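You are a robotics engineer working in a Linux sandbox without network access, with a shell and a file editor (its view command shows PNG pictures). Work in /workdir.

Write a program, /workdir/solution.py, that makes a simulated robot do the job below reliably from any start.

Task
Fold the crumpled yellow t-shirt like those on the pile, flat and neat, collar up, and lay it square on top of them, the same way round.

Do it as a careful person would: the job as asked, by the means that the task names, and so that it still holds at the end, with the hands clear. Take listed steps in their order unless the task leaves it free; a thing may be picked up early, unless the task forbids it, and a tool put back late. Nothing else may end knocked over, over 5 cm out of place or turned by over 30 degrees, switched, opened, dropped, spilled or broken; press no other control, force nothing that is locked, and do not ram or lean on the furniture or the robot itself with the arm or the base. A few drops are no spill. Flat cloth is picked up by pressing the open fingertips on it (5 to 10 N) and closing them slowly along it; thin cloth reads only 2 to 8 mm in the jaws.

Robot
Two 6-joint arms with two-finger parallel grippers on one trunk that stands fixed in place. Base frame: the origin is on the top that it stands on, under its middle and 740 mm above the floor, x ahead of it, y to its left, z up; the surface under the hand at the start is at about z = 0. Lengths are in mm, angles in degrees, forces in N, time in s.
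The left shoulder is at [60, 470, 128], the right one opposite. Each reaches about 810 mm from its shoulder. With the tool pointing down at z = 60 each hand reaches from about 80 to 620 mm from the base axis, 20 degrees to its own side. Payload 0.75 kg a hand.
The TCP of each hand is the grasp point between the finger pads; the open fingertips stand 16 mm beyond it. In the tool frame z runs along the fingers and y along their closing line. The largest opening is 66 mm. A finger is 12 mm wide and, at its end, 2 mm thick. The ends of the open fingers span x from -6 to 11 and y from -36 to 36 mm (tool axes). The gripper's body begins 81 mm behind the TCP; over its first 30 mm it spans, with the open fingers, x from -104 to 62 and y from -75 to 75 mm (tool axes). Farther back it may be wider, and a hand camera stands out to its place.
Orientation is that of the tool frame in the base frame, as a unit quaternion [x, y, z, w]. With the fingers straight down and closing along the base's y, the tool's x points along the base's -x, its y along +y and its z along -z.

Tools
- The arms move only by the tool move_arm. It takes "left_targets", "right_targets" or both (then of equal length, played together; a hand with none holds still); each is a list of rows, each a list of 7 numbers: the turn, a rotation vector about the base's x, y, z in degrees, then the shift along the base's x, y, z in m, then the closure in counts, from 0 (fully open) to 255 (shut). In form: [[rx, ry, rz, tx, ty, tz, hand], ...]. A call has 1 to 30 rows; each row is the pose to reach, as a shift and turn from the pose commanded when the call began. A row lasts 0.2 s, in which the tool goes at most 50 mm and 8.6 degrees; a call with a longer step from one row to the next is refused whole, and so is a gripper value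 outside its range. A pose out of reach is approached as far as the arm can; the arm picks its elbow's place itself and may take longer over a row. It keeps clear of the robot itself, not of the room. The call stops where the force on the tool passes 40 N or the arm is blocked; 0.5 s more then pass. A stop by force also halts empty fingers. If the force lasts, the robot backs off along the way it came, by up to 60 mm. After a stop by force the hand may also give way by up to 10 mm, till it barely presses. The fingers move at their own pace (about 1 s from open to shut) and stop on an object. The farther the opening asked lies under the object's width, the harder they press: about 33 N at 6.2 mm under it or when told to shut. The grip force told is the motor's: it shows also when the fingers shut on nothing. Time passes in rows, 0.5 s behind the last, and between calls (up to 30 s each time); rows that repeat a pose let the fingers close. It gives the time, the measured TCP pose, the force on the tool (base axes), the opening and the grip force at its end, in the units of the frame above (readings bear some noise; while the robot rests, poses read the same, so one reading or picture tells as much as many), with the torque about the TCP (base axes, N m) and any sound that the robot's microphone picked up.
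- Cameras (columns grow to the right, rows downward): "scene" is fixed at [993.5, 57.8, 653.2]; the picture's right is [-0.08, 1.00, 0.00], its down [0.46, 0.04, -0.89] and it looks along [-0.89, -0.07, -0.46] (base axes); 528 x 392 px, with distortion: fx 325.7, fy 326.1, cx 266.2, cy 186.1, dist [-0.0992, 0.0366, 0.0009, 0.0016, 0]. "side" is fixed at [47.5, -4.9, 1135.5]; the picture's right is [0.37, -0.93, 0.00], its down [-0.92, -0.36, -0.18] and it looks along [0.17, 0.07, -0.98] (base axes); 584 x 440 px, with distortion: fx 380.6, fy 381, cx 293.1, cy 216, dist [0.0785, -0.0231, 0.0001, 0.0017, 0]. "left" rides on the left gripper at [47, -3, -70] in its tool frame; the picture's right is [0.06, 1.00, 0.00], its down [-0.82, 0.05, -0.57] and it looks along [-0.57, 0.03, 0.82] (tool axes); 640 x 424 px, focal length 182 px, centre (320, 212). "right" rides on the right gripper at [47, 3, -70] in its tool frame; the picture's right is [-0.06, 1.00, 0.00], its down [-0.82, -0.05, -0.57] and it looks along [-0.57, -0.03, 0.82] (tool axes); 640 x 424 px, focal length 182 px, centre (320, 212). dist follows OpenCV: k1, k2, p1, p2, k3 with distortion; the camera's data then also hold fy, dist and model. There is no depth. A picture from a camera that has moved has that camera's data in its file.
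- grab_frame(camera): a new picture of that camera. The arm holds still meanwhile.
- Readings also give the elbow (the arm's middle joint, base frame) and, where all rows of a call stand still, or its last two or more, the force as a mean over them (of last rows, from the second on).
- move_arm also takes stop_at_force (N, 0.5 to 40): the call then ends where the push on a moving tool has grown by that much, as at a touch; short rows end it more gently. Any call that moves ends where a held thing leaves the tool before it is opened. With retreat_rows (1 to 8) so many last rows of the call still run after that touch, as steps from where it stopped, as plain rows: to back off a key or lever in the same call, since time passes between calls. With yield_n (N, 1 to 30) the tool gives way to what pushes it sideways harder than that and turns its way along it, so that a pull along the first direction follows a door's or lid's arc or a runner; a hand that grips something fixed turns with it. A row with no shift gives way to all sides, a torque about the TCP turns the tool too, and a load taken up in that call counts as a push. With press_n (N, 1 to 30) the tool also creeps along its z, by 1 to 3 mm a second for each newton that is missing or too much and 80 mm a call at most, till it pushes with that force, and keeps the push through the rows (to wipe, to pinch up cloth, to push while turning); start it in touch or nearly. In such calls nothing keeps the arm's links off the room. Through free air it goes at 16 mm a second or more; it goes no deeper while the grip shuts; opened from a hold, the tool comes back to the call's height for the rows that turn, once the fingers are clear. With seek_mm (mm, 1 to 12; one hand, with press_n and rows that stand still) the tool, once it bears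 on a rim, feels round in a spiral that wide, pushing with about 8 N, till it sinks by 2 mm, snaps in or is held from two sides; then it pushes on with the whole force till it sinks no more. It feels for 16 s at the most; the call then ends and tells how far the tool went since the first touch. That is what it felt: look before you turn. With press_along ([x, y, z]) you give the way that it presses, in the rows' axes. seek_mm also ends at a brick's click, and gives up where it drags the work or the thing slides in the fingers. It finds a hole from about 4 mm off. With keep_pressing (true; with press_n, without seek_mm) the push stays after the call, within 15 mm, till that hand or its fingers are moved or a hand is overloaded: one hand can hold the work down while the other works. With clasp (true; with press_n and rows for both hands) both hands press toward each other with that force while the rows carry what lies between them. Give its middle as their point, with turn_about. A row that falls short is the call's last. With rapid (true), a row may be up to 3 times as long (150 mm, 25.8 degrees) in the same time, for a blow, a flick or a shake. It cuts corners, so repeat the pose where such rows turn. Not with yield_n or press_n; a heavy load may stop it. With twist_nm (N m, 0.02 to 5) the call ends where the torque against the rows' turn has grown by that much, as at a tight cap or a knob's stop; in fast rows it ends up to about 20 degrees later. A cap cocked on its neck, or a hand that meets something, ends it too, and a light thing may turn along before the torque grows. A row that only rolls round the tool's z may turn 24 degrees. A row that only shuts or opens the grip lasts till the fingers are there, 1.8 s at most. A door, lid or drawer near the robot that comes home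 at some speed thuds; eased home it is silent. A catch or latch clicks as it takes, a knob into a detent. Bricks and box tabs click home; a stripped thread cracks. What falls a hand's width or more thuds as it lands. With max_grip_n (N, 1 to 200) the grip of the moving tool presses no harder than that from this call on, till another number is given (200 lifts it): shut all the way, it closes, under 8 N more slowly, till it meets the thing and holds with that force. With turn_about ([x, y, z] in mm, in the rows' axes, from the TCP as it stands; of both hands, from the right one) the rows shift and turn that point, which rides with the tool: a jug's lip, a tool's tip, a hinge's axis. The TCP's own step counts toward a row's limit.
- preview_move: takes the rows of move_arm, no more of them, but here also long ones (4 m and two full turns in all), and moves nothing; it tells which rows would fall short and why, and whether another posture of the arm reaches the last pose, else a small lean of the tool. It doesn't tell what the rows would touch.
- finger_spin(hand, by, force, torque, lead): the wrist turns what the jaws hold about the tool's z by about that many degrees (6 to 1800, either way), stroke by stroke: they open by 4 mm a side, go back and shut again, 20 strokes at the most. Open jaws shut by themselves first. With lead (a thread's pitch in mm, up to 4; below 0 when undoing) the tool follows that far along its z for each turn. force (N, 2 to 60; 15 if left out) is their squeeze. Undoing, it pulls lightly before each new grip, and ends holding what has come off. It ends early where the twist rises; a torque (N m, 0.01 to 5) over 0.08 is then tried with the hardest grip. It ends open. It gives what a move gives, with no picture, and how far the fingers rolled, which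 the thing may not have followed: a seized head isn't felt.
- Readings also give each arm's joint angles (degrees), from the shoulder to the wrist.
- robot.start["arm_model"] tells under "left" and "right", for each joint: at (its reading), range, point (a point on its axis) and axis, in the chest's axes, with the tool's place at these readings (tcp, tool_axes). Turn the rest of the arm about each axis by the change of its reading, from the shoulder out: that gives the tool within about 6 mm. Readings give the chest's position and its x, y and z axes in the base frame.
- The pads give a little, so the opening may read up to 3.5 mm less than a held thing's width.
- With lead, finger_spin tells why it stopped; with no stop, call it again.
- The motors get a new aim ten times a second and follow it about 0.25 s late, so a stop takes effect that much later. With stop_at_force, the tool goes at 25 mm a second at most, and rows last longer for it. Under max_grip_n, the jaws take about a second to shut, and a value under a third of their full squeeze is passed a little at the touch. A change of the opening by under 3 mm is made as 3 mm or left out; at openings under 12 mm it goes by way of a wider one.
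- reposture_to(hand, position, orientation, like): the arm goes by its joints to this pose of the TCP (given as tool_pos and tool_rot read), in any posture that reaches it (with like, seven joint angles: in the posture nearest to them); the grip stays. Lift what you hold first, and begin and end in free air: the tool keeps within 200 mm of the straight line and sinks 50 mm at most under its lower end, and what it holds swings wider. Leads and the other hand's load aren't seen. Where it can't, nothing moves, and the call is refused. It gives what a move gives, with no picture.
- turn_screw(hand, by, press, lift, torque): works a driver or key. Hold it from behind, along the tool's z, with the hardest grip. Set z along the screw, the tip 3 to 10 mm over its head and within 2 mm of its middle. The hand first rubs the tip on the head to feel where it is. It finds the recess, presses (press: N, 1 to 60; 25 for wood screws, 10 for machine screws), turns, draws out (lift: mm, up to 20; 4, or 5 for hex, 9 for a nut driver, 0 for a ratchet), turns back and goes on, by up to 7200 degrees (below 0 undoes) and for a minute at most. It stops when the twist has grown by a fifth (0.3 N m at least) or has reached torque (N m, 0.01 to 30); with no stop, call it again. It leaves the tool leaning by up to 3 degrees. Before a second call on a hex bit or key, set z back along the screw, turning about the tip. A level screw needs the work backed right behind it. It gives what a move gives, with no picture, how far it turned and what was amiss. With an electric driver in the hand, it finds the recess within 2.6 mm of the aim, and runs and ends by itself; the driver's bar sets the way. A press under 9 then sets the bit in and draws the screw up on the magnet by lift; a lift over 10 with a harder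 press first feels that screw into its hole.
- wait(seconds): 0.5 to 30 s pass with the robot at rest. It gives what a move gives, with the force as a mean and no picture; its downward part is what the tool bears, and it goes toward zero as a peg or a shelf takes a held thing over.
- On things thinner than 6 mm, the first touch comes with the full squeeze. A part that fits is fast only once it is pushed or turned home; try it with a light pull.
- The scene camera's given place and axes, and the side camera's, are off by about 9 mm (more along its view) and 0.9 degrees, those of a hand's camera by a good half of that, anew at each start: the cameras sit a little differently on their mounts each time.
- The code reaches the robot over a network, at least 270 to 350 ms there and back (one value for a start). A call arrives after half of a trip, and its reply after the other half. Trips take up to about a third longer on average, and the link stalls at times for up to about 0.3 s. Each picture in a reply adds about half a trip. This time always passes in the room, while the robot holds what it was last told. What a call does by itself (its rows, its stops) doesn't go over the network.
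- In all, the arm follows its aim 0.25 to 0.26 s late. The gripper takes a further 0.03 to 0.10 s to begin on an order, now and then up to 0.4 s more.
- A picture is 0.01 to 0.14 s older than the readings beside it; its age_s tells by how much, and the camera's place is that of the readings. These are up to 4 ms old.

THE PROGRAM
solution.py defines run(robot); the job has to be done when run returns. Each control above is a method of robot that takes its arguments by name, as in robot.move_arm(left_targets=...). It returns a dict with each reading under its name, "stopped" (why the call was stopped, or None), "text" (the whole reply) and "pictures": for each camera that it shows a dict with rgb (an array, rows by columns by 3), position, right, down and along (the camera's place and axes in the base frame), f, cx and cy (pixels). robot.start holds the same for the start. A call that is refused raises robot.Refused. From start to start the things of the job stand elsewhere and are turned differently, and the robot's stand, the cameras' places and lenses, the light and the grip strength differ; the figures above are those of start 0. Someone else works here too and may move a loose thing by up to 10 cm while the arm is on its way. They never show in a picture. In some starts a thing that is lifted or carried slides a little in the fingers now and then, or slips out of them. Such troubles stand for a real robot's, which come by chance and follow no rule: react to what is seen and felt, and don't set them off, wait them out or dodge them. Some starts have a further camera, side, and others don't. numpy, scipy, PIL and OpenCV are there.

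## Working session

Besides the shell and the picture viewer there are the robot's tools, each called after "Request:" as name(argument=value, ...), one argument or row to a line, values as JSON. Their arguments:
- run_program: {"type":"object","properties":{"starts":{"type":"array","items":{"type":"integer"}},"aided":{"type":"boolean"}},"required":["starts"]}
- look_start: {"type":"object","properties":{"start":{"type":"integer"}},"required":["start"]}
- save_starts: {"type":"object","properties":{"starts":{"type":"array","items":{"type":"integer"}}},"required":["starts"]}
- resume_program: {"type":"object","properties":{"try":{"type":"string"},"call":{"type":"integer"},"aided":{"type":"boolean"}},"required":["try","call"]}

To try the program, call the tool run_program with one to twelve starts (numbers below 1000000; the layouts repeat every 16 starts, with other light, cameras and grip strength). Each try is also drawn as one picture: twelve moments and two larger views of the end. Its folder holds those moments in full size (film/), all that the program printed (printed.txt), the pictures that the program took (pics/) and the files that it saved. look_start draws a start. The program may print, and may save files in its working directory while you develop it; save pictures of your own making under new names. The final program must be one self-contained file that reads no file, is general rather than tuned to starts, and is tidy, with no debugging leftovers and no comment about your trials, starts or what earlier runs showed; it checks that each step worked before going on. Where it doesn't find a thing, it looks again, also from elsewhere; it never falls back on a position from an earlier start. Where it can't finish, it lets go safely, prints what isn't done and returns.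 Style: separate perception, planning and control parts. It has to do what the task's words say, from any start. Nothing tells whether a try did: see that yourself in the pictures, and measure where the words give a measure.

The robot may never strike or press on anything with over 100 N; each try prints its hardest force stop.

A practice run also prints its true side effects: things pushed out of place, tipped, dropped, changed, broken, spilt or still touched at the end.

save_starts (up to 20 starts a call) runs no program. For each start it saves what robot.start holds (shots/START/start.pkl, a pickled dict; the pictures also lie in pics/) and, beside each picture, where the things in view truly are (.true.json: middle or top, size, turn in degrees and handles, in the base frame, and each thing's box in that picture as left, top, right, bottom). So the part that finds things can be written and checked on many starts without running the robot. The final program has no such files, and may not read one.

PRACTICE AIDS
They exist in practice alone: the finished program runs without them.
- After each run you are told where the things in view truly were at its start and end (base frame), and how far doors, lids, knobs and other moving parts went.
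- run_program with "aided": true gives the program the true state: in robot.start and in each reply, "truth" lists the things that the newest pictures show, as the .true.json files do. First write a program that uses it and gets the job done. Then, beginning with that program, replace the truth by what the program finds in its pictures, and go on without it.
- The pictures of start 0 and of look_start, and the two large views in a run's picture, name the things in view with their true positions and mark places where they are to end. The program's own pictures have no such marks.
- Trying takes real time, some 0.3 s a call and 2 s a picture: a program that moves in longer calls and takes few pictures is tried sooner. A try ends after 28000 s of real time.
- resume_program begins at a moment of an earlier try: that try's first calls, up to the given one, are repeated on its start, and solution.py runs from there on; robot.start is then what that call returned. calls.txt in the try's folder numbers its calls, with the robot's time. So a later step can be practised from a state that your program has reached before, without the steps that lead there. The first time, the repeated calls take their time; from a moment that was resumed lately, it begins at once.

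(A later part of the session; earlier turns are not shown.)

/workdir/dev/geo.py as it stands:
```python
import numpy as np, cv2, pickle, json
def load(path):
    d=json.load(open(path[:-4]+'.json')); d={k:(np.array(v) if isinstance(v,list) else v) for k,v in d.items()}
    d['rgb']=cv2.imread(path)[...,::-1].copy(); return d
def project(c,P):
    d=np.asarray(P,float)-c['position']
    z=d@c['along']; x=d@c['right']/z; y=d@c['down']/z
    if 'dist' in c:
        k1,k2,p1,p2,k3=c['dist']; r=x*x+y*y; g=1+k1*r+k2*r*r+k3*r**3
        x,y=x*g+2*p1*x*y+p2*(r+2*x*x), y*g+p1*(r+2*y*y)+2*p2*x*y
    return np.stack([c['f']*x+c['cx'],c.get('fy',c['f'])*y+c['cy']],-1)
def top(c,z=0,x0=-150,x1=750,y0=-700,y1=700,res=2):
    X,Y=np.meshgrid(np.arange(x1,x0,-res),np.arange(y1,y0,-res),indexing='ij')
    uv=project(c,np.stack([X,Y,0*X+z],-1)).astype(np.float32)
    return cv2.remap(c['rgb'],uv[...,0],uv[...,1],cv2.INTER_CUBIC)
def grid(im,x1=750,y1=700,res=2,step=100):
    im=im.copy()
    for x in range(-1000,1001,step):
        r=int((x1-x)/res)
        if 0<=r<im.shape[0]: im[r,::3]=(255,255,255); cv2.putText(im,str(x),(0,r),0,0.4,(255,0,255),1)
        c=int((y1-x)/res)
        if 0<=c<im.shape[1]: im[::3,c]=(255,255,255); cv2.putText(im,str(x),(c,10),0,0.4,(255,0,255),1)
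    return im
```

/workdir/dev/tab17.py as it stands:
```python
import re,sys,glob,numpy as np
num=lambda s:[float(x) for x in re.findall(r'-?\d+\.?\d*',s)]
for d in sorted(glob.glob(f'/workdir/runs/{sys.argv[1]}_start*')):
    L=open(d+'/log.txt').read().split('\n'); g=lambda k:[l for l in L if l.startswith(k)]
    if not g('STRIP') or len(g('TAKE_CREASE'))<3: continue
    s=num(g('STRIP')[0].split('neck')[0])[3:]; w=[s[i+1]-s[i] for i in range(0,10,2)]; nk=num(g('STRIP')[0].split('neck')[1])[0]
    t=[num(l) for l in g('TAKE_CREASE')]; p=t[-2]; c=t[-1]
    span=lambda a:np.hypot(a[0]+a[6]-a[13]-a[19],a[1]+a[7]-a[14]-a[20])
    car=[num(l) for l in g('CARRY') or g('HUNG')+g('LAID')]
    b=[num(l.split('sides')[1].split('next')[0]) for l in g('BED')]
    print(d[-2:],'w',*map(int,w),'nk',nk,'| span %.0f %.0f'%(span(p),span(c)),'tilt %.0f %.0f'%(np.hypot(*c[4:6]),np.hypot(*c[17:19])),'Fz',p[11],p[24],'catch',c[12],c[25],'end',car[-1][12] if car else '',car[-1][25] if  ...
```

```bash
cd /workdir; cat src/g_job.py; cat dev/v17.py; cat dev/spy.py
```

```text
# ======================================================================================
# Control: the job
# ======================================================================================

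STRICT_ATTEMPTS, LENIENT_ATTEMPTS = 4, 2


class Job:
    def __init__(self, robot):
        self.eyes, self.hands = Eyes(robot), Hands(robot)
        self.pile = None
        self.face_down = False

    def carry_out(self):
        """Folds and stacks the shirt, anew if it comes out badly; returns what is amiss in the end."""
        self.hands.park()
        self.hands.room = Room(self.eyes.shirt().view)
        faults = []
        for attempt in range(STRICT_ATTEMPTS + LENIENT_ATTEMPTS):
            strict = attempt < STRICT_ATTEMPTS
            try:
                faults = self.fold_and_stack(strict)
                if not faults or not strict:
                    break
            except Setback as setback:
                faults = ["the shirt is not folded and stacked", str(setback)]
                self.hands.put_down()
        return faults

    def fold_and_stack(self, strict):
        self.pile = self.pile or self.view_pile("red")
        shirt, frame = self.spread()
        for side in (-1, 1):
            shirt = self.tuck(shirt, frame, side, first=side < 0)
        frame = shirt.squared(frame, 40, 370)
        faults = strip_faults(shirt, frame, self.pile)
        if faults and strict:
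            raise Setback(faults[0])
        self.pile = self.view_pile("red")
        self.stack(shirt, frame)
        return packet_faults(self.view_pile("yellow"), self.pile)

    def view_pile(self, colour):
        """The packet on top of the pile, looked at from afar and from right above."""
        overview, shirt = self.eyes.search(colour, self.pile.top if self.pile else 0.0)
        place = shirt.points.mean(axis=0)
        for tries_left in (1, 0):
            self.hands.move({RIGHT: lookout_path(place)}, pace=1.5)
            closeup = self.eyes.photo(RIGHT)
            self.hands.park([RIGHT])
            try:
                return top_of_pile(overview, closeup, colour)
            except Setback:
                if not tries_left:
                    raise
            overview, place = self.eyes.search(colour, 0.0)[0], place - (0, 40)

    def spread(self):
        """Brings the shirt flat and face up beside the pile; returns it with its frame."""
        drape, shirt = flat_drape(self.pile), self.eyes.shirt()
        hem = None if self.face_down else shirt.hem()
        for tries_left in (2, 1, 0):
            self.drape_by_hem(hem or self.open_out(shirt), drape)
            shirt = self.eyes.shirt()
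            self.face_down = not shirt.shows_print()
            try:
                if self.face_down:
                    raise Setback("the shirt lies face down")
                return shirt, flat_frame(shirt, drape.frame)
            except Setback:
                if not tries_left:
                    raise
            hem = None if self.face_down else shirt.far_corners(Frame(drape.frame.origin, drape.frame.axis + 180))

    def open_out(self, shirt):
        """Opens the shirt between the hands, changing corners until its hem shows; returns the hem's corners."""
        self.take_both_ends(shirt)
        for changes_left in (3, 2, 1, 0):
            self.drape(OPENING_DRAPE, min(self.hands.span() + 5, 480))
            shirt = self.eyes.shirt()
            hem = shirt.hem() or shirt.rolled_hem(OPENING_DRAPE.frame)
            if hem:
                self.hands.release()
                return hem
            changes = corners_to_change_to(shirt, {hand: self.hands.place(hand)[:2] for hand in HANDS})
            changes = [change for change in changes if self.hands.reaches(*change, CORNER_PINCH)]
            if not changes or not changes_left:
                raise Setback("the shirt's hem does not show")
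            hand, corner = changes[0]
            self.hands.release([hand])
            self.hands.pinch({hand: corner}, CORNER_PINCH)

    def take_both_ends(self, shirt):
        """The left hand hangs the shirt and lays it in a line; the right one takes the end that hung lowest."""
        corners = corners_to_hang_by(shirt, self.face_down)
        for _ in range(3):
            if self.pile.covers(shirt.points.mean(axis=0), margin=30):
                corners = corners_to_hang_by(self.eyes.shirt(self.pile.top + 20), False)
            if not self.take_corner(LEFT, corners):
                self.take_corner(RIGHT, corners)
                raise Setback("the shirt lay out of the left hand's reach")
            rise, fall = hanging_paths(self.hands.place(LEFT))
            self.hands.carry({LEFT: rise}, pace=1.6)
            self.hands.carry({LEFT: fall}, pace=1.2)
            shirt, hold = self.eyes.shirt(), self.hands.place(LEFT)[:2]
            for corner in corners_to_open_by(shirt, hold):
                if self.hands.reaches(RIGHT, corner, CORNER_PINCH):
                    self.hands.pinch({RIGHT: corner}, CORNER_PINCH)
                    return
            corners = sorted(shirt.corners(), key=lambda corner: -length(corner.place - hold))
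            self.hands.release([LEFT])
        raise Setback("the shirt does not hang out to its length")

    def take_corner(self, hand, corners):
        """Pinches the first of the corners that the hand reaches, on the pile or clear of it; False if there is none."""
        for corner in corners:
            if self.pile.covers(corner.inset(PILE_PINCH.inset), margin=-8):
                pinch, floor = PILE_PINCH, self.pile.top
            elif self.pile.covers(corner.inset(HEAP_PINCH.inset), margin=30):
                continue
            else:
                pinch, floor = HEAP_PINCH, 0.0
            if self.hands.reaches(hand, corner, pinch, floor):
                self.hands.pinch({hand: corner}, pinch, floor)
                return True
        return False

    def drape(self, drape, span, yaws=None):
        rise, fall = draping_paths(drape, self.hands.wanted, span, yaws)
        self.hands.carry(rise, pace=1.4)
        self.hands.carry(fall)

    def drape_by_hem(self, hem, drape):
        spots = hem_spots(hem)
        self.hands.pinch(spots, HEM_PINCH)
        turn = wrap(drape.frame.axis + 90 - heading(spots[LEFT].place - spots[RIGHT].place))
        self.drape(drape, self.hands.span() - 10, {hand: self.hands.wanted[hand][YAW] + turn for hand in HANDS})
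        self.hands.release()
        self.hands.park()

    def tuck(self, shirt, frame, side, first):
        """Tucks one side of the shirt under it; returns the shirt as it lies then."""
        spots, ends, inward = fold_line(shirt, frame, side, (self.pile.size[0] - FLARE) / 2, first)
        self.hands.pinch(spots, FOLD_PINCH)
        for paths in tucking_paths(ends, inward, self.hands.wanted):
            self.hands.carry(paths)
        self.hands.release(opening=26)
        self.hands.park()
        return self.eyes.shirt(7.0)

    def take_crease(self, shirt, frame):
        """Pinches the strip. A first touch tells how high the table is and how far the print's band is from each hand."""
        hands, (across, along) = self.hands, frame.basis
        states = hands.pinch_states(crease_spots(shirt, frame, self.pile), CREASE_PINCH, 0.0)
        hands.approach({hand: np.r_[state[:2] + (FIRST_TOUCH + 20) * along, state[2:]] for hand, state in states.items()}, 20.0)
        hands.move({hand: [Goal((*state[:2] + FIRST_TOUCH * along, 22), state[YAW], state[LEAN]),
                           Goal((None, None, -4), rows=3), Goal()] for hand, state in states.items()}, rigid=True)
        lags = {hand: hands.lag(hand) for hand in HANDS}
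        edges = {hand: band_edge(self.eyes.photo(hand).data["rgb"], SIDE[hand]) for hand in HANDS}
        press, close = {}, {}
        for hand, lag in lags.items():
            floor = hands.place(hand)[2] + lag[2] - STRIP_THICKNESS
            shift = -FIRST_TOUCH if None in edges.values() else edges[hand] - BAND_TO_CREASE
            aim = hands.place(hand)[:2] + shift * along - 0.5 * (lag[:2] @ across) * across
            press[hand] = [Goal((None, None, floor + 24)), Goal((*aim, None)), Goal((None, None, floor + 2), rows=2),
                           Goal((*aim + SKID * SIDE[hand] * across, floor - CREASE_PINCH.depth)), Goal()]
            close[hand] = [Goal(opening=0), Goal((*aim, floor + LIFT))]
        hands.move(press, rigid=True)
        hands.move(close, rigid=True)
        if min(hands.width(hand) for hand in HANDS) < CREASE_PINCH.least:
            raise Setback("the fingers did not catch all of the strip's layers")

    def stack(self, shirt, frame):
        """Lays the strip doubled on the pile, and lays it again while it does not come down square."""
        hands, pile = self.hands, self.pile
        self.take_crease(shirt, frame)
        paths = partial(carrying_paths, top=pile.top, grip=dict(hands.wanted), axis=frame.axis)
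        bed = Frame(pile.frame.at(0, 5 - pile.size[1] / 2), pile.frame.axis)
        hands.carry({hand: [Goal(hands.place(hand) + (0, 0, 225)), *path] for hand, path in paths(HANGING, bed).items()})
        for tries_left in (2, 1, 0):
            for route in LANDING:
                hands.carry(paths(route, bed), trimmed=True)
            better = better_bed(bed, self.eyes.shirt(pile.top + 10), pile)
            if not better or not tries_left:
                break
            hands.carry(paths(PEELING, bed))
            bed = better
        hands.move({hand: [Goal(opening=30), *path] for hand, path in paths(BRUSHING, bed).items()}, trimmed=True)
        hands.park()


def run(robot):
    job = Job(robot)
    try:
        faults = job.carry_out()
    except Exception as error:
        job.hands.put_down()
        faults = ["the shirt is not folded and stacked", str(error)]
    print("Not done: " + "; ".join(faults) if faults else "The shirt lies folded on the pile.")
import sys; sys.path.insert(0, '/workdir/dev')
from spy import *
limit(125)
sol.STRICT_ATTEMPTS, sol.LENIENT_ATTEMPTS = 0, 1
sol.CREASE_PINCH = CREASE_PINCH._replace(least=1)
def pics(*names):
    for n in names: R[0].grab_frame(camera=n)
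def tell(n, H):
    out = []
    for h in HANDS: out += ['|', H.state[h][:6], 'lag', H.lag(h), 'F', np.array(H.reply[h+'_wrist_force']), H.width(h)]
    log(n, *out)
def moved(r, H, paths, *a, **k):
    who = sys._getframe(2).f_code.co_name
    if who == 'take_crease':
        tell(who.upper(), H)
        if len(paths[LEFT]) == 5:
            log('CHECK', *[sol.band_edge(R[0].grab_frame(camera=h)['pictures'][h]['rgb'], SIDE[h]) for h in HANDS])
    if who == 'stack': tell('BRUSH', H)
def carried(r, H, paths, *a, **k):
    if sys._getframe(2).f_code.co_name == 'stack': tell('CARRY', H)
after(sol.Hands, 'move', moved)
after(sol.Hands, 'carry', carried)
after(sol, 'band_edge', lambda r, *a: log('EDGE', r))
def bedded(r, bed, shirt, pile):
    aside = np.mean([shirt.sides(pile.frame, v) for v in (45, 55, 65)])
    beyond = np.median([shirt.ends(pile.frame, aside + u)[1] for u in range(-40, 41, 10)]) - pile.size[1] / 2
    log('BED', bed.origin, round(bed.axis, 1), 'aside %.1f beyond %.1f' % (aside, beyond), 'sides', *[shirt.sides(pile.frame, v) for v in (20, 55, 80)], 'next', r and (r.origin, round(r.axis, 1)))
after(sol, 'better_bed', bedded)
after(sol.Job, 'stack', lambda *a: pics('scene'))
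"""Runs dev/sol.py with logging; variants are set by the caller."""
import sys; sys.path.insert(0, '/workdir/dev')
import sol, traceback
from sol import *
from wrap import *
R = [None]
def after(owner, name, tell):
    f = getattr(owner, name)
    def g(*a, **k):
        try: r = f(*a, **k)
        except Setback as e: log('SETBACK in', name, ':', e); raise
        except Exception: log('ERROR in', name, traceback.format_exc()); raise
        tell(r, *a, **k); return r
    setattr(owner, name, g)
def looked(r, eyes, height=4.0):
    name = sys._getframe(2).f_code.co_name; draw(R[0], r.view.rgb, name, [], [c.place for c in r.corners()]); log('LOOK', name, 'area', int(area(r.mask)//100))
after(sol.Eyes, 'shirt', looked)
after(sol.Hands, 'pinch', lambda r, H, spots, p, floor=0: [log('PINCH', h, s.inset(p.inset), tuple(p), 'dev', round(wrap(H.state[h][YAW]-s.inward, 180)), 'lean', H.state[h][LEAN], 'held', H.width(h), 'at', H.place(h)+H.lag(h)) for h, s in spots.items()])
after(sol, 'flat_frame', lambda fr, s, bed: log('FLAT', fr.origin, round(fr.axis), 'W', s.sides(fr, 20), s.sides(fr, 100), 'neck', s.neck(fr), 'u', fr.local(s.points).min(0), fr.local(s.points).max(0)))
after(sol, 'fold_line', lambda r, s, fr, side, F, first: log('FOLD', side, round(F), 'spots', *[fr.local(r[0][h].place) for h in HANDS[::-1]], 'ends', *[fr.local(r[1][h]) for h in HANDS[::-1]]))
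after(sol, 'strip_faults', lambda r, s, fr, pile: log('STRIP', fr.origin, round(fr.axis), *[s.sides(fr, v) for v in (25, 100, 200, 300, 370)], 'neck', s.neck(fr), r))
after(sol, 'packet_faults', lambda r, p, pile: log('RESULT', pile.frame.local(p.frame.origin), round(p.frame.axis-pile.frame.axis), p.size, round(area(p.shirt.mask)/np.prod(p.size), 2), 'neck', p.shirt.neck(p.frame), 'rise', round(p.top-pile.top), r))
def piled(p, o, c, colour):
    log('PILE', colour, p.frame.origin, round(p.frame.axis, 1), p.size, round(p.top))
    if colour == 'yellow': draw(R[0], p.shirt.view.rgb, 'pile', [p.shirt.border])
after(sol, 'top_of_pile', piled)
after(sol.Job, 'fold_and_stack', lambda r, *a: log('ATTEMPT', r))
after(sol.Job, 'carry_out', lambda r, *a: log('END', r))
def before(owner, name, do):
    f = getattr(owner, name)
    def g(*a, **k): do(*a, **k); return f(*a, **k)
    setattr(owner, name, g)
def limit(seconds):
    def check(*a, **k):
        if R[0].t > seconds: raise RuntimeError('out of time')
    before(sol.Job, 'drape', check); before(sol.Job, 'take_both_ends', check)
def run(robot):
    R[0] = Logged(robot); sol.run(R[0])
```

```bash
cd /workdir; python3 dev/tab17.py 017; python3 dev/tab17.py 018; python3 dev/tab17.py 019; for s in 16 18 21; do grep -E "EDGE|CHECK|TAKE_CREASE" runs/017_start$s/log.txt; done; ls dev/old; ls runs/017_start16
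```

```text
16 w 168 168 169 166 172 nk 8.0 | span 59 73 tilt 40 44 Fz 14.0 10.0 catch 5.4 6.5 end 5.0 5.2 | laid [198] []
18 w 169 173 172 177 182 nk 0.0 | span 65 76 tilt 44 40 Fz 14.0 14.0 catch 6.2 6.0 end 5.2 4.6 | laid [220] [' 2 [211. 231.] 0.9 nec']
19 w 160 161 160 155 157 nk 0.0 | span 57 68 tilt 44 44 Fz 14.0 10.0 catch 5.2 6.7 end 4.1 5.2 | laid [174, 188, 186] [' 1 [187. 216.] 0.9 nec']
20 w 180 174 154 152 153 nk 0.0 | span 54 65 tilt 44 44 Fz 14.0 10.0 catch 6.2 6.7 end 6.1 6.4 | laid [202] [' -2 [208. 219.] 0.88 n']
21 w 173 183 183 186 188 nk 14.0 | span 74 83 tilt 44 32 Fz 17.0 16.0 catch 6.5 6.2 end 5.2 5.5 | laid [213, 218] [' 3 [208. 217.] 0.91 ne']
22 w 160 156 150 138 147 nk -14.0 | span 53 64 tilt 40 47 Fz 14.0 9.0 catch 6.4 6.8 end 4.0 6.2 | laid [182, 198, 204] []
23 w 160 163 157 152 155 nk -4.0 | span 57 65 tilt 44 44 Fz 14.0 11.0 catch 6.3 8.9 end 5.2 7.0 | laid [184, 182, 171] []
24 w 162 161 159 157 160 nk -2.0 | span 60 65 tilt 44 44 Fz 14.0 12.0 catch 7.1 6.7 end 6.4 6.3 | laid [170, 178, 182] []
25 w 169 168 159 157 161 nk -10.0 | span 57 63 tilt 40 48 Fz 13.0 8.0 catch 3.9 8.1 end 3.6 6.7 | laid [192] []
26 w 179 179 178 177 184 nk -2.0 | span 73 85 tilt 40 40 Fz 12.0 12.0 catch 6.8 7.0 end 4.4 4.8 | laid [230, 230, 233] [' -1 [230. 218.] 0.87 n']
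27 w 179 176 176 176 187 nk 10.0 | span 70 76 tilt 44 36 Fz 14.0 8.0 catch 6.2 6.4 end 5.9 5.9 | laid [224, 224] [' 0 [211. 223.] 0.91 ne']
29 w 181 177 170 165 171 nk 6.0 | span 66 75 tilt 44 40 Fz 13.0 13.0 catch 6.5 7.2 end 6.2 7.0 | laid [204] []
16 w 157 159 163 155 166 nk 8.0 | span 57 65 tilt 44 32 Fz 15.0 12.0 catch 6.7 5.9 end 5.8 5.2 | laid [178, 187, 172] [' 2 [169. 213.] 0.88 ne']
18 w 162 170 172 168 176 nk -2.0 | span 62 72 tilt 44 32 Fz 16.0 16.0 catch 6.0 6.2 end 4.8 3.8 | laid [222, 212, 212] [' 2 [206. 233.] 0.87 ne']
19 w 159 161 162 158 166 nk 6.0 | span 54 62 tilt 40 36 Fz 12.0 14.0 catch 5.2 6.7 end 4.4 6.3 | laid [170, 176, 180] [' -1 [178. 220.] 0.9 ne']
21 w 169 166 160 159 167 nk 10.0 | span 58 65 tilt 44 32 Fz 17.0 14.0 catch 5.0 8.2 end 3.8 6.5 | laid [174, 180, 180] []
22 w 163 159 157 152 148 nk -2.0 | span 55 64 tilt 40 36 Fz 15.0 13.0 catch 6.4 6.4 end 4.8 6.4 | laid [182, 202, 184] []
23 w 158 152 143 149 153 nk 0.0 | span 56 65 tilt 44 32 Fz 15.0 12.0 catch 5.5 7.0 end 4.8 6.3 | laid [164, 186, 174] [' 5 [172. 220.] 0.87 ne']
24 w 166 169 169 167 171 nk 2.0 | span 61 65 tilt 44 32 Fz 14.0 13.0 catch 6.3 6.4 end 6.0 5.2 | laid [190, 200, 200] [' -2 [198. 216.] 0.9 ne']
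25 w 163 156 149 148 150 nk -2.0 | span 53 62 tilt 44 32 Fz 14.0 9.0 catch 7.0 6.2 end 5.0 5.0 | laid [162, 164, 176] [' -2 [178. 223.] 0.85 n']
26 w 167 162 161 167 175 nk -4.0 | span 54 60 tilt 44 32 Fz 14.0 13.0 catch 6.7 7.2 end 6.3 6.7 | laid [198, 202, 204] [' -2 [204. 215.] 0.88 n']
27 w 169 170 170 166 172 nk 8.0 | span 64 73 tilt 44 32 Fz 13.0 8.0 catch 6.2 7.6 end 5.3 7.3 | laid [212, 214, 210] [' -1 [206. 233.] 0.87 n']
TAKE_CREASE | [312.  94.  -4. -73.  12. -38.] lag [ 3. -1.  9.] F [-0.  2. 11.] 66.1 | [330.  35.  -4. 107. -13.  42.] lag [ 1. -1.  4.] F [2. 0. 5.] 66.1
EDGE 12.482142857142858
EDGE 11.571428571428573
TAKE_CREASE | [294.  92.  -9. -73.  12. -38.] lag [ 2. -5. 13.] F [-2.  2. 14.] 66.1 | [313.  27. -14. 107. -13.  42.] lag [ 1.  4. 12.] F [ 1. -0. 10.] 65.9
EDGE 28.000000000000007
EDGE 25.946428571428566
CHECK 28.000000000000007 25.946428571428566
TAKE_CREASE | [294.  92.  15. -73.  12. -38.] lag [-2.  2. -8.] F [ 4. -5. -3.] 5.4 | [313.  27.  10. 107. -13.  42.] lag [ -2.  -3. -11.] F [ 2.  5. -3.] 6.5
TAKE_CREASE | [305. 104.  -4. -76.  11. -43.] lag [ 2. -2. 10.] F [-3.  3. 14.] 66.0 | [321.  41.  -4. 104. -10.  39.] lag [ 2. -0.  8.] F [ 1. -0.  9.] 66.0
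EDGE 18.874999999999996
EDGE 10.964285714285717
TAKE_CREASE | [293. 105.  -8. -76.  11. -43.] lag [ 2. -5. 13.] F [-0.  1. 14.] 66.0 | [303.  34.  -9. 104. -10.  39.] lag [ 2.  2. 14.] F [ 1. -2. 14.] 66.0
EDGE 28.107142857142854
EDGE 26.92857142857142
CHECK 28.107142857142854 26.92857142857142
TAKE_CREASE | [293. 105.  16. -76.  11. -43.] lag [-5.  1. -7.] F [ 3. -3. -3.] 6.2 | [303.  34.  15. 104. -10.  39.] lag [ -3.  -3. -11.] F [-1.  1. -1.] 6.0
TAKE_CREASE | [306. 110.  -4. -76.  10. -43.] lag [ 2. -2. 12.] F [-4.  6. 18.] 66.0 | [324.  37.  -4. 104.  -8.  31.] lag [0. 1. 7.] F [ 1. -1.  8.] 66.0
EDGE 23.000000000000004
EDGE 19.05357142857143
TAKE_CREASE | [299. 112.  -6. -76.  10. -43.] lag [ 4. -5. 14.] F [-1.  3. 17.] 66.0 | [315.  31. -11. 104.  -8.  31.] lag [ 1.  3. 13.] F [ 2.  1. 16.] 66.0
EDGE 27.749999999999996
EDGE 22.60119047619048
CHECK 27.749999999999996 22.60119047619048
TAKE_CREASE | [299. 112.  18. -76.  10. -43.] lag [-5.  1. -6.] F [ 2. -5. -3.] 6.5 | [315.  31.  13. 104.  -8.  31.] lag [ -7.  -0. -11.] F [ 0.  3. -1.] 6.2
c_arm.py
e_ctl.py
src1
calls.txt
film
film.png
log.txt
pics
printed.txt
solution.py
v002_carry_out.png
v007_spread.png
v012_take_both_ends.png
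v017_open_out.png
v025_spread.png
v032_tuck.png
v039_tuck.png
v058_stack.png
```

```bash
cd /workdir; cat dev/v19.py; cat dev/wrap.py; cat dev/tab17.py; cat dev/zoom.py; for d in runs/017_start* runs/019_start*; do echo $d $(grep -E "EDGE|CHECK" $d/log.txt | awk '{$1="";print}' | tr '\n' ' '); done
```

```text
import sys; sys.path.insert(0, '/workdir/dev')
from spy import *
limit(125)
sol.STRICT_ATTEMPTS, sol.LENIENT_ATTEMPTS = 0, 1
sol.CREASE_PINCH = CREASE_PINCH._replace(least=1)
def pics(*names):
    for n in names: R[0].grab_frame(camera=n)
def tell(n, H):
    out = []
    for h in HANDS: out += ['|', H.state[h][:6], 'lag', H.lag(h), 'F', np.array(H.reply[h+'_wrist_force']), H.width(h)]
    log(n, *out)
def moved(r, H, paths, *a, **k):
    who = sys._getframe(2).f_code.co_name
    if who == 'take_crease':
        tell(who.upper(), H)
        if len(paths[LEFT]) == 5:
            log('CHECK', *[sol.band_edge(R[0].grab_frame(camera=h)['pictures'][h]['rgb'], SIDE[h]) for h in HANDS])
    if who == 'stack': tell('BRUSH', H)
def carried(r, H, paths, *a, **k):
    if sys._getframe(2).f_code.co_name == 'stack': tell('CARRY', H)
after(sol.Hands, 'move', moved)
after(sol.Hands, 'carry', carried)
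after(sol, 'band_edge', lambda r, *a: log('EDGE', r))
def bedded(r, bed, shirt, pile):
    aside = np.mean([shirt.sides(pile.frame, v) for v in (45, 55, 65)])
    beyond = np.median([shirt.ends(pile.frame, aside + u)[1] for u in range(-40, 41, 10)]) - pile.size[1] / 2
    log('BED', bed.origin, round(bed.axis, 1), 'aside %.1f beyond %.1f' % (aside, beyond), 'sides', *[shirt.sides(pile.frame, v) for v in (20, 55, 80)], 'next', r and (r.origin, round(r.axis, 1)))
after(sol, 'better_bed', bedded)
V = [(3, 0), (15, 0), (9, -3)]
def stack(self, shirt, frame):
    hands, pile = self.hands, self.pile
    self.take_crease(shirt, frame)
    grip = dict(hands.wanted)
    bed = Frame(pile.frame.at(0, 5-pile.size[1] / 2), pile.frame.axis)
    def paths(route, bed, k):
        roll, sol.TAUT = V[(START+k*(1 if START % 2 else -1)) % 3]
        return carrying_paths([(*r[:3], r[3]*roll/12) for r in route], bed, pile.top, grip, frame.axis)
    hands.carry({hand: [Goal(hands.place(hand) + (0, 0, 225)), *path] for hand, path in paths(HANGING, bed, 0).items()})
    for k in range(3):
        log('VARIANT', V[(START+k*(1 if START % 2 else -1)) % 3]); pics('scene')
        for route in LANDING: hands.carry(paths(route, bed, k), trimmed=True)
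        better = sol.better_bed(bed, self.eyes.shirt(pile.top + 10), pile)
        if k == 2: break
        hands.carry(paths(PEELING, bed, k+1))
        bed = better or bed
    hands.move({hand: [Goal(opening=30), *path] for hand, path in paths(BRUSHING, bed, k).items()}, trimmed=True)
    hands.park(); pics('scene')
sol.Job.stack = stack
"""Logging wrapper for development runs."""
import os, time, builtins, numpy as np, cv2
np.set_printoptions(precision=0, suppress=True, linewidth=220)
LOG = open('log.txt', 'w', buffering=1)
START = int(''.join(c for c in os.getcwd().split('start')[-1].split('_')[0] if c.isdigit()))
def log(*a): builtins.print(*a, file=LOG)
class Logged:
    def __init__(s, robot):
        s.robot = robot; s.start = robot.start; s.Refused = robot.Refused; s.n = 0; s.t = 0; s.truth = None; s.things = []; s.note(robot.start)
    def note(s, r):
        s.t = r.get('t', s.t); s.cpu = time.process_time()
        for t in r.get('truth', []):
            if 'yellow' in t['name']: s.truth = t
        s.things = r.get('truth', s.things)
    def move_arm(s, **kw):
        t = time.time(); cpu = time.process_time()-s.cpu; r = s.robot.move_arm(**kw); s.n += 1; s.note(r)
        log('  #%d t=%.1f real=%.0f cpu=%.1f' % (s.n, s.t, time.time()-t, cpu), *[f"| {h[0]} {np.array(r[h+'_tool_pos'])} F{np.array(r[h+'_wrist_force'])} w{r[h+'_gripper_width']}" for h in ('left', 'right') if h+'_targets' in kw], r['stopped'] or '', [l for l in r['text'].split('\n') if ':' not in l[:24] and l][:3] if 'row' in r['text'] else '')
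        return r
    def grab_frame(s, camera):
        r = s.robot.grab_frame(camera=camera); s.n += 1; s.note(r)
        if s.truth and camera == 'side': log('  #%d pic' % s.n, np.array(s.truth['own_corners']).round().astype(int).tolist(), s.truth['neck'], s.truth['lies_open'], s.truth['top_z'], 'corners', np.array(s.truth.get('corners', [[0, 0]]))[:, :2].astype(int).tolist(), 'red', [t['centre'] for t in s.things if 'red' in t['name']])
        return r
    def __getattr__(s, k):
        def f(**kw):
            r = getattr(s.robot, k)(**kw); s.n += 1; s.note(r); return r
        return f
def px(p): return np.round((np.array((380, 650))-1-(np.asarray(p, float)[..., :2]-(-100., -620.))/2)[..., ::-1]).astype(np.int32)
def draw(robot, rgb, name, lines=(), dots=()):
    im = np.ascontiguousarray(rgb[::-1, ::-1].astype(np.uint8))
    for l, c in zip(lines, [(255, 0, 255), (0, 255, 255), (0, 255, 0), (255, 255, 255)]*3): cv2.polylines(im, [px(l)], True, c, 1)
    for d in dots: cv2.circle(im, tuple(map(int, px(d))), 4, (0, 255, 0), 1)
    t = robot.truth
    if t:
        for k, q in zip(['H1', 'H2', 'S1', 'S2', 'N'], t['own_corners']+[t['neck']]):
            u = tuple(map(int, px(q))); cv2.circle(im, u, 2, (255, 0, 0), -1); cv2.putText(im, k, u, 0, .4, (0, 0, 255), 1)
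    cv2.imwrite(f'v{robot.n:03d}_{name}.png', im[..., ::-1])
import re,sys,glob,numpy as np
num=lambda s:[float(x) for x in re.findall(r'-?\d+\.?\d*',s)]
for d in sorted(glob.glob(f'/workdir/runs/{sys.argv[1]}_start*')):
    L=open(d+'/log.txt').read().split('\n'); g=lambda k:[l for l in L if l.startswith(k)]
    if not g('STRIP') or len(g('TAKE_CREASE'))<3: continue
    s=num(g('STRIP')[0].split('neck')[0])[3:]; w=[s[i+1]-s[i] for i in range(0,10,2)]; nk=num(g('STRIP')[0].split('neck')[1])[0]
    t=[num(l) for l in g('TAKE_CREASE')]; p=t[-2]; c=t[-1]
    span=lambda a:np.hypot(a[0]+a[6]-a[13]-a[19],a[1]+a[7]-a[14]-a[20])
    car=[num(l) for l in g('CARRY') or g('HUNG')+g('LAID')]
    b=[num(l.split('sides')[1].split('next')[0]) for l in g('BED')]
    print(d[-2:],'w',*map(int,w),'nk',nk,'| span %.0f %.0f'%(span(p),span(c)),'tilt %.0f %.0f'%(np.hypot(*c[4:6]),np.hypot(*c[17:19])),'Fz',p[11],p[24],'catch',c[12],c[25],'end',car[-1][12] if car else '',car[-1][25] if car else '','| laid',[int(x[3]-x[2]) for x in b],[l.split(']',1)[1][:22] for l in g('RESULT')])
import sys, glob, os; sys.path.insert(0,'/workdir/dev')
import geo
from lib import *
# zoom.py out cols x0,x1,y0,y1,res,z  run:start:call ...
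out, cols = sys.argv[1], int(sys.argv[2]); x0,x1,y0,y1,res,z = map(float, sys.argv[3].split(',')); ims=[]
for a in sys.argv[4:]:
    r,s,c = a.split(':'); d=f'/workdir/runs/{r}_start{s}/pics'; fs=sorted(glob.glob(d+'/*_side.png'))
    p0=geo.load(fs[1]); cam=Camera(p0); cam.calibrate(p0['rgb']); p=geo.load(fs[int(c)] if c[0] in '-+' else f'{d}/{int(c):03d}_side.png')
    X,Y=np.meshgrid(np.arange(x1,x0,-res),np.arange(y1,y0,-res),indexing='ij'); uv=cam.project(np.dstack([X,Y,0*X+z])).astype(np.float32)
    im=cv2.remap(p['rgb'],uv[...,0],uv[...,1],cv2.INTER_CUBIC)
    for g in range(-600,700,50):
        if x0<g<x1: im[int((x1-g)/res),::6]=255; cv2.putText(im,str(g),(0,int((x1-g)/res)),0,.3,(0,0,0))
        if y0<g<y1: im[::6,int((y1-g)/res)]=255; cv2.putText(im,str(g),(int((y1-g)/res),8),0,.3,(0,0,0))
    cv2.putText(im,a,(30,im.shape[0]-4),0,.45,(255,255,255)); ims.append(im)
ims+=[0*ims[0]]*(-len(ims)%cols)
cv2.imwrite(out,np.vstack([np.hstack(ims[i:i+cols]) for i in range(0,len(ims),cols)])[...,::-1])
runs/017_start16 12.482142857142858 11.571428571428573 28.000000000000007 25.946428571428566 28.000000000000007 25.946428571428566
runs/017_start18 18.874999999999996 10.964285714285717 28.107142857142854 26.92857142857142 28.107142857142854 26.92857142857142
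runs/017_start19 2.303571428571429 16.232142857142858 28.428571428571427 27.375000000000004 28.428571428571427 27.375000000000004
runs/017_start20 16.80357142857143 21.321428571428573 25.922619047619047 23.450000000000014 25.922619047619047 23.450000000000014
runs/017_start21 23.000000000000004 19.05357142857143 27.749999999999996 22.60119047619048 27.749999999999996 22.60119047619048
runs/017_start22 7.464285714285714 -4.678571428571429 26.732142857142858 27.180467091295107 26.732142857142858 27.180467091295107
runs/017_start23 22.636904761904763 11.589285714285715 23.916666666666657 21.071428571428577 23.916666666666657 21.071428571428577
runs/017_start24 8.589285714285714 19.982142857142858 27.125 23.928571428571434 27.125 23.928571428571434
runs/017_start25 12.339285714285714 15.428571428571438 27.374999999999996 2.660714285714287 27.374999999999996 2.660714285714287
runs/017_start26 17.92857142857143 21.053571428571427 28.553571428571434 24.333333333333332 28.553571428571434 24.333333333333332
runs/017_start27 28.880952380952372 22.821428571428577 28.547619047619044 28.499999999999996 28.547619047619044 28.499999999999996
runs/017_start29 13.464285714285717 25.642857142857146 25.80357142857143 27.0 25.80357142857143 27.0
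runs/019_start16 13.767857142857142 9.000000000000002 24.857142857142854 22.357142857142858 24.857142857142854 22.357142857142858
runs/019_start18 19.732142857142854 17.33928571428571 28.285714285714292 24.178571428571434 28.285714285714292 24.178571428571434
runs/019_start19 0.6964285714285713 7.6607142857142865 26.303571428571423 26.803571428571434 26.303571428571423 26.803571428571434
runs/019_start20
runs/019_start21 19.875 14.339285714285714 19.339285714285722 17.57142857142857 19.339285714285722 17.57142857142857
runs/019_start22 2.9821428571428577 6.749999999999999 13.892857142857142 11.089285714285715 13.892857142857142 11.089285714285715
runs/019_start23 23.642857142857142 16.96428571428571 28.214285714285715 26.964285714285726 28.214285714285715 26.964285714285726
runs/019_start24 9.875 12.767857142857146 19.607142857142858 20.33928571428572 19.607142857142858 20.33928571428572
runs/019_start25 20.607142857142858 16.60714285714285 27.946428571428577 24.958333333333325 27.946428571428577 24.958333333333325
runs/019_start26 18.017857142857146 14.392857142857142 25.428571428571434 23.32142857142857 25.428571428571434 23.32142857142857
runs/019_start27 27.482142857142843 19.96428571428571 28.148809523809522 28.446428571428573 28.148809523809522 28.446428571428573
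runs/019_start29
```

```bash
cd /workdir; rm -f view/*.png; python3 dev/zoom.py view/a.png 4 -20,290,-375,-125,0.9,85 $(for s in 16 18 19 20 21 22 23 24 25 26 27 29; do echo 017:$s:-1; done); python3 dev/zoom.py view/b.png 4 -20,290,-375,-125,0.9,85 $(for s in 16 18 19 21 22 23 24 25 26 27; do echo 018:$s:-1; done); ls view
```

```text
a.pngTraceback (most recent call last):
  File "/workdir/dev/zoom.py", line 8, in <module>
    p0=geo.load(fs[1]); cam=Camera(p0); cam.calibrate(p0['rgb']); p=geo.load(fs[int(c)] if c[0] in '-+' else f'{d}/{int(c):03d}_side.png')
                ~~^^^
IndexError: list index out of range
```

View /workdir/view/a.png

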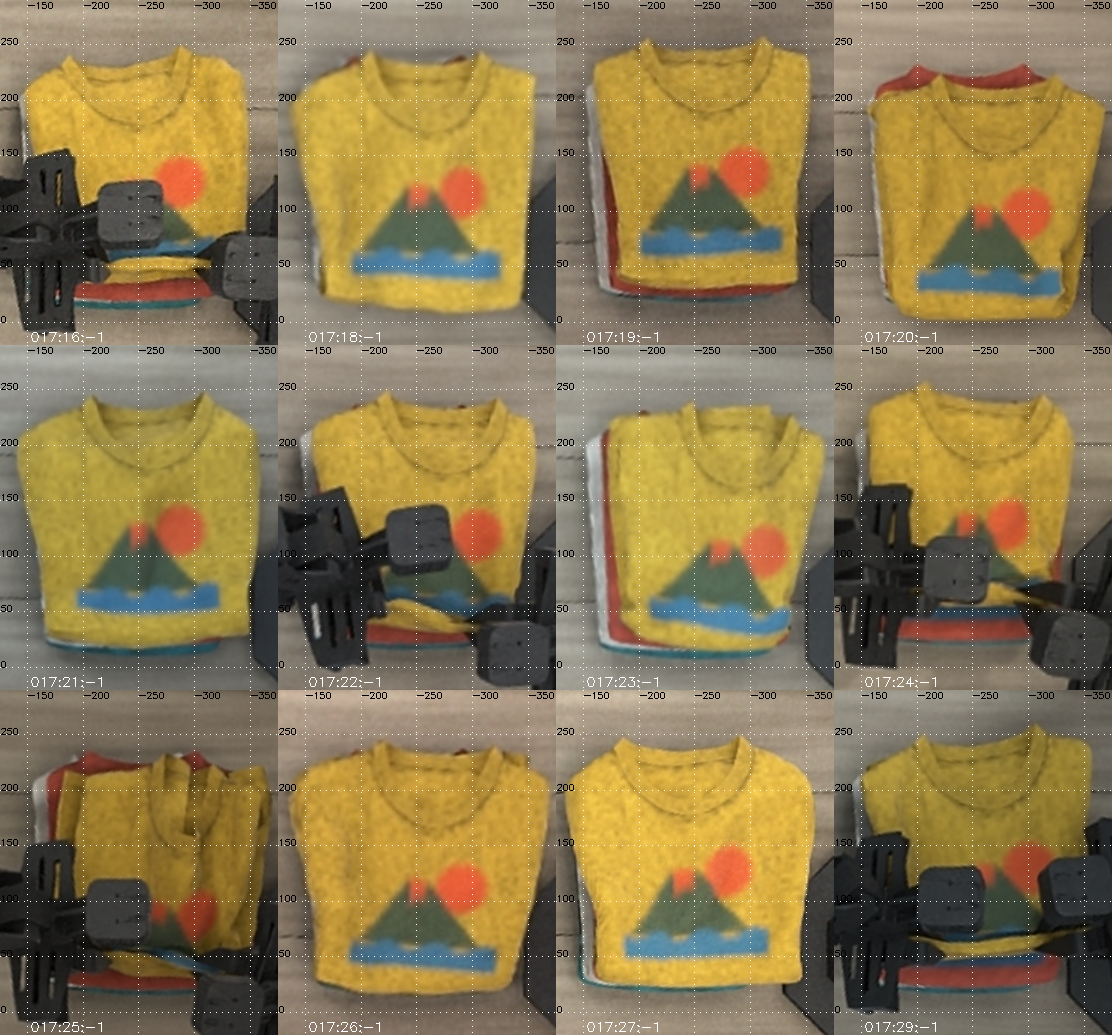

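View /workdir/view/b.png

```text
The path /workdir/view/b.png does not exist. Please provide a valid path.
```

```bash
cd /workdir; cat dev/twidth.py; python3 dev/twidth.py 017 018 019 2>&1 | tail -60; cat dev/ed.py
```

```text
import sys, glob, re; sys.path.insert(0,'/workdir/dev')
import geo, sol, numpy as np, pickle
from sol import *
np.set_printoptions(precision=0, suppress=True, linewidth=200)
num=lambda s:[float(x) for x in re.findall(r'-?\d+\.?\d*',s)]
out=[]
for d in sorted(sum([glob.glob(f'/workdir/runs/{r}_start*') for r in sys.argv[1:]],[])):
    L=open(d+'/log.txt').read().split('\n'); fs=sorted(glob.glob(d+'/pics/*_side.png'))[1:]
    k=-1; marks={}
    for l in L:
        if ' pic ' in l: k+=1
        for key in ('FLAT','FOLD -1','FOLD 1','STRIP'):
            if l.startswith(key) and 'done' not in marks: marks[key]=(k,l)
        if l.startswith('STRIP'): marks['done']=1
    if 'done' not in marks: continue
    p0=Photo(geo.load(fs[0])); p0.calibrate()
    def shirt(k,h):
        p=Photo(geo.load(fs[k])); p.correction=p0.correction; return Shirt(TopView(p,h),'yellow')
    try:
        s0,s1,s2=shirt(marks['FLAT'][0],4),shirt(marks['FOLD 1'][0],7),shirt(marks['STRIP'][0],7)
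        f=num(marks['FLAT'][1]); fr=flat_frame(s0,Frame(f[:2],f[2]))
        a,b=num(marks['FOLD -1'][1]),num(marks['FOLD 1'][1]); vs=(45,120,200)
        W0=np.array([s0.sides(fr,v) for v in vs]); W1=np.array([s1.sides(fr,v) for v in vs+(350,)]); W2=np.array([s2.sides(fr,v) for v in vs+(350,)])
        n0,n1,n2=s0.neck(fr,-1)[0],s1.neck(fr,-1)[0],s2.neck(fr,1)[0]; n1b=s1.neck(fr,1)[0]; n2a=s2.neck(fr,-1)[0]
        # half-width lost by each tuck relative to the pinched line (cloth coordinates)
        e1h=(W1[0,1]-W1[0,0])-(W0[0,1]-a[2]); e1s=(n1-W1[3,0])-(n0-a[4])
        e2h=(W2[0,1]-W2[0,0])-(b[2]-W1[0,0]); e2s=(W2[3,1]-n2)-(b[4]-n1b)
        k1s=(n2a-W2[3,0])-(n1-W1[3,0])
        row=[e1h,e2h,e1s,e2s,k1s,*np.ptp(W2,axis=1),2*a[1]]; out.append((d[-11:],row)); print(d[-11:],np.array(row))
    except Setback as e: print(d,e)
A=np.array([r for _,r in out]); np.set_printoptions(precision=2); print(A.mean(0),A.std(0),np.corrcoef(A.T),sep='\n'); pickle.dump(out,open('/tmp/tw.pkl','wb'))
017_start16 [  6.  -6.   2. -11.  -0. 168. 169. 168. 171. 168.]
017_start18 [  7.   2.   3.   3.  -2. 173. 173. 171. 183. 170.]
017_start19 [  6. -11.   2. -13. -11. 162. 160. 160. 158. 168.]
017_start20 [  2.  12.  -2.  -9.  -7. 180. 173. 156. 154. 170.]
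017_start21 [  1.  10.   6.   2.   4. 177. 183. 183. 190. 168.]
/workdir/runs/017_start22 the collar does not show at the shirt's far end
017_start23 [ -4.  -6.  -1.  -5. -17. 163. 162. 157. 152. 168.]
/workdir/runs/017_start24 the collar does not show at the shirt's far end
017_start25 [  3.   1.  -5.   1.  -9. 170. 169. 163. 161. 170.]
017_start26 [ 10.   3.   7.   2.  -4. 178. 179. 180. 184. 170.]
017_start27 [  1.   7.   6.  -1.   0. 178. 177. 176. 182. 170.]
017_start29 [ -2.  11.   4.  -8. -10. 180. 178. 170. 169. 170.]
019_start16 [ 10. -11.   3. -10.  -3. 158. 160. 163. 162. 164.]
019_start18 [  1.   1.   4.   5. -14. 166. 172. 171. 173. 166.]
019_start19 [  2.  -8.   0.  -4.   7. 159. 162. 162. 164. 164.]
019_start21 [ -3.  12.   6.  -9.  -2. 169. 165. 160. 163. 164.]
/workdir/runs/019_start22 the collar does not show at the shirt's far end
/workdir/runs/019_start23 the collar does not show at the shirt's far end
019_start24 [ -6.   4.   2.  -3.  -3. 167. 169. 169. 167. 164.]
019_start25 [  4.  -6.  -1. -10. -13. 163. 156. 150. 150. 166.]
019_start26 [  0.  -1.  -4.   1.  -7. 166. 163. 162. 171. 166.]
019_start27 [ 11.  -2.  -4.  -6.   6. 170. 171. 169. 172. 166.]
[  2.76   0.69   1.64  -4.25  -4.66 169.28 168.88 166.04 168.06 167.33]
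[ 4.67  7.48  3.63  5.38  6.59  6.82  7.36  8.24 11.16  2.31]
[[ 1.   -0.44 -0.05 -0.09  0.31 -0.08 -0.03  0.13  0.18  0.16]
 [-0.44  1.    0.32  0.29  0.08  0.85  0.74  0.39  0.38  0.36]
 [-0.05  0.32  1.    0.14  0.13  0.3   0.46  0.58  0.56  0.07]
 [-0.09  0.29  0.14  1.    0.06  0.28  0.51  0.6   0.64  0.21]
 [ 0.31  0.08  0.13  0.06  1.    0.11  0.3   0.45  0.53 -0.23]
 [-0.08  0.85  0.3   0.28  0.11  1.    0.88  0.55  0.52  0.71]
 [-0.03  0.74  0.46  0.51  0.3   0.88  1.    0.86  0.78  0.58]
 [ 0.13  0.39  0.58  0.6   0.45  0.55  0.86  1.    0.94  0.32]
 [ 0.18  0.38  0.56  0.64  0.53  0.52  0.78  0.94  1.    0.28]
 [ 0.16  0.36  0.07  0.21 -0.23  0.71  0.58  0.32  0.28  1.  ]]
def sub(f,a,b):
    f='/workdir/'+f; s=open(f).read(); assert s.count(a)==1,(f,a,s.count(a)); open(f,'w').write(s.replace(a,b))
```

```bash
cd /workdir; grep -h "^BED" runs/017_start*/log.txt | head -0; for r in 017 018 019; do for d in runs/${r}_start*; do echo $d $(grep "^BED" $d/log.txt | sed -E 's/BED \[ *([0-9.-]+) +([0-9.-]+) *\] ([0-9.-]+) aside ([0-9.-]+) beyond ([0-9.-]+).*/(\3: \4 \5)/'); done; done; grep -h "^PILE red" runs/019_start*/log.txt; grep -h "^RESULT" runs/01[789]_start*/log.txt
```

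```text
runs/017_start16 (1.0: 3.0 -3.8)
runs/017_start18 (1.1: 1.7 -4.7)
runs/017_start19 (1.3: -8.4 -2.7) (4.1: 9.6 -6.2) (0.9: -1.2 6.9)
runs/017_start20 (0.9: 4.1 -6.5)
runs/017_start21 (0.9: -1.2 -17.3) (1.3: 1.5 -3.8)
runs/017_start22 (1.1: -24.6 2.5) (9.1: 10.7 3.4) (5.6: -3.6 -3.1)
runs/017_start23 (0.6: -20.1 -13.7) (7.2: 8.3 2.6) (4.5: 4.3 2.4)
runs/017_start24 (1.2: 5.7 -10.9) (-0.7: 8.4 -2.0) (-3.5: 2.0 2.8)
runs/017_start25 (0.5: -16.3 -17.6)
runs/017_start26 (1.5: -15.2 -5.8) (6.6: 10.9 0.1) (2.9: -0.8 -1.3)
runs/017_start27 (1.5: -1.8 -12.6) (2.1: 2.2 2.4)
runs/017_start29 (1.6: -2.1 5.3)
runs/018_start16
runs/019_start16 (1.4: -13.2 -16.1) (4.9: 2.8 0.7) (4.9: 7.8 6.4)
runs/019_start18 (1.5: -5.8 0.6) (1.5: -12.7 2.4) (4.9: 6.9 1.7)
runs/019_start19 (1.2: -6.5 -2.4) (1.2: -4.0 -9.5) (1.2: -5.9 -4.9)
runs/019_start20
runs/019_start21 (0.8: -16.0 -13.0) (5.1: 6.5 -2.0) (5.1: -0.4 3.8)
runs/019_start22 (1.2: -1.2 -0.1) (1.2: 2.8 -3.0) (1.2: 9.8 1.9)
runs/019_start23 (0.8: -4.3 -8.7) (0.8: -20.3 -0.9) (6.2: 10.0 -4.4)
runs/019_start24 (1.3: -10.1 -7.2) (4.0: -0.5 -1.7) (4.0: 1.9 -2.5)
runs/019_start25 (1.1: -16.3 -9.4) (5.4: -2.9 2.8) (5.4: -3.0 8.8)
runs/019_start26 (1.5: -8.4 -9.9) (3.7: 5.6 6.8) (3.7: 4.2 6.7)
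runs/019_start27 (1.6: 3.0 6.0) (1.6: 16.4 3.2) (-2.7: -8.1 -2.4)
runs/019_start29
PILE red [ 132. -252.] 1.5 [178. 213.] 70
PILE red [ 132. -252.] 1.4 [178. 213.] 70
PILE red [ 133. -254.] 1.0 [180. 215.] 60
PILE red [ 133. -254.] 1.5 [179. 215.] 60
PILE red [ 133. -252.] 1.1 [178. 214.] 71
PILE red [ 133. -252.] 1.2 [178. 215.] 70
PILE red [ 137. -252.] 0.8 [179. 215.] 52
PILE red [ 133. -252.] 1.2 [178. 215.] 68
PILE red [ 132. -252.] 0.8 [178. 214.] 68
PILE red [ 134. -256.] 1.2 [180. 217.] 55
PILE red [ 134. -256.] 1.2 [180. 217.] 55
PILE red [ 135. -254.] 0.6 [179. 216.] 57
PILE red [ 135. -254.] 0.8 [179. 217.] 56
PILE red [ 133. -253.] 1.1 [178. 215.] 65
PILE red [ 134. -253.] 1.3 [178. 217.] 64
PILE red [ 134. -253.] 1.1 [180. 216.] 57
PILE red [ 134. -253.] 1.1 [180. 216.] 57
PILE red [ 133. -253.] 1.5 [180. 215.] 62
PILE red [ 133. -253.] 1.5 [179. 215.] 63
PILE red [ 134. -255.] 1.5 [180. 217.] 61
PILE red [ 134. -256.] 1.6 [179. 217.] 59
PILE red [ 134. -258.] 1.4 [180. 217.] 55
RESULT [-2. -9.] 2 [211. 231.] 0.9 neck [-14. 118.] rise 24 ["the shirt is not the pile's size"]
RESULT [-3.  8.] 1 [187. 216.] 0.9 neck [ -4. 111.] rise 26 []
RESULT [-11. -20.] -2 [208. 219.] 0.88 neck [ -6. 111.] rise 21 ["the shirt's edges are off the pile's"]
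RESULT [-3. -1.] 3 [208. 217.] 0.91 neck [-10. 111.] rise 29 ["the shirt is not the pile's size"]
RESULT [ 0. -3.] -1 [230. 218.] 0.87 neck [-18. 113.] rise 26 ["the shirt is not the pile's size", "the shirt's edges are off the pile's"]
RESULT [-3.  3.] 0 [211. 223.] 0.91 neck [ 10. 114.] rise 19 ["the shirt is not the pile's size"]
RESULT [ 6. 10.] 2 [169. 213.] 0.88 neck [  4. 108.] rise 30 []
RESULT [ 2. -5.] 2 [206. 233.] 0.87 neck [ -4. 119.] rise 22 []
RESULT [-4.  0.] -1 [178. 220.] 0.9 neck [  6. 111.] rise 24 []
RESULT [ 6. -5.] 5 [172. 220.] 0.87 neck [-10. 111.] rise 28 []
RESULT [-0. -5.] -2 [198. 216.] 0.9 neck [  2. 112.] rise 24 []
RESULT [ 2. 11.] -2 [178. 223.] 0.85 neck [ -2. 113.] rise 28 ['the shirt is not square']
RESULT [4. 2.] -2 [204. 215.] 0.88 neck [-10. 111.] rise 23 []
RESULT [-11.  -3.] -1 [206. 233.] 0.87 neck [ -4. 119.] rise 16 []
```

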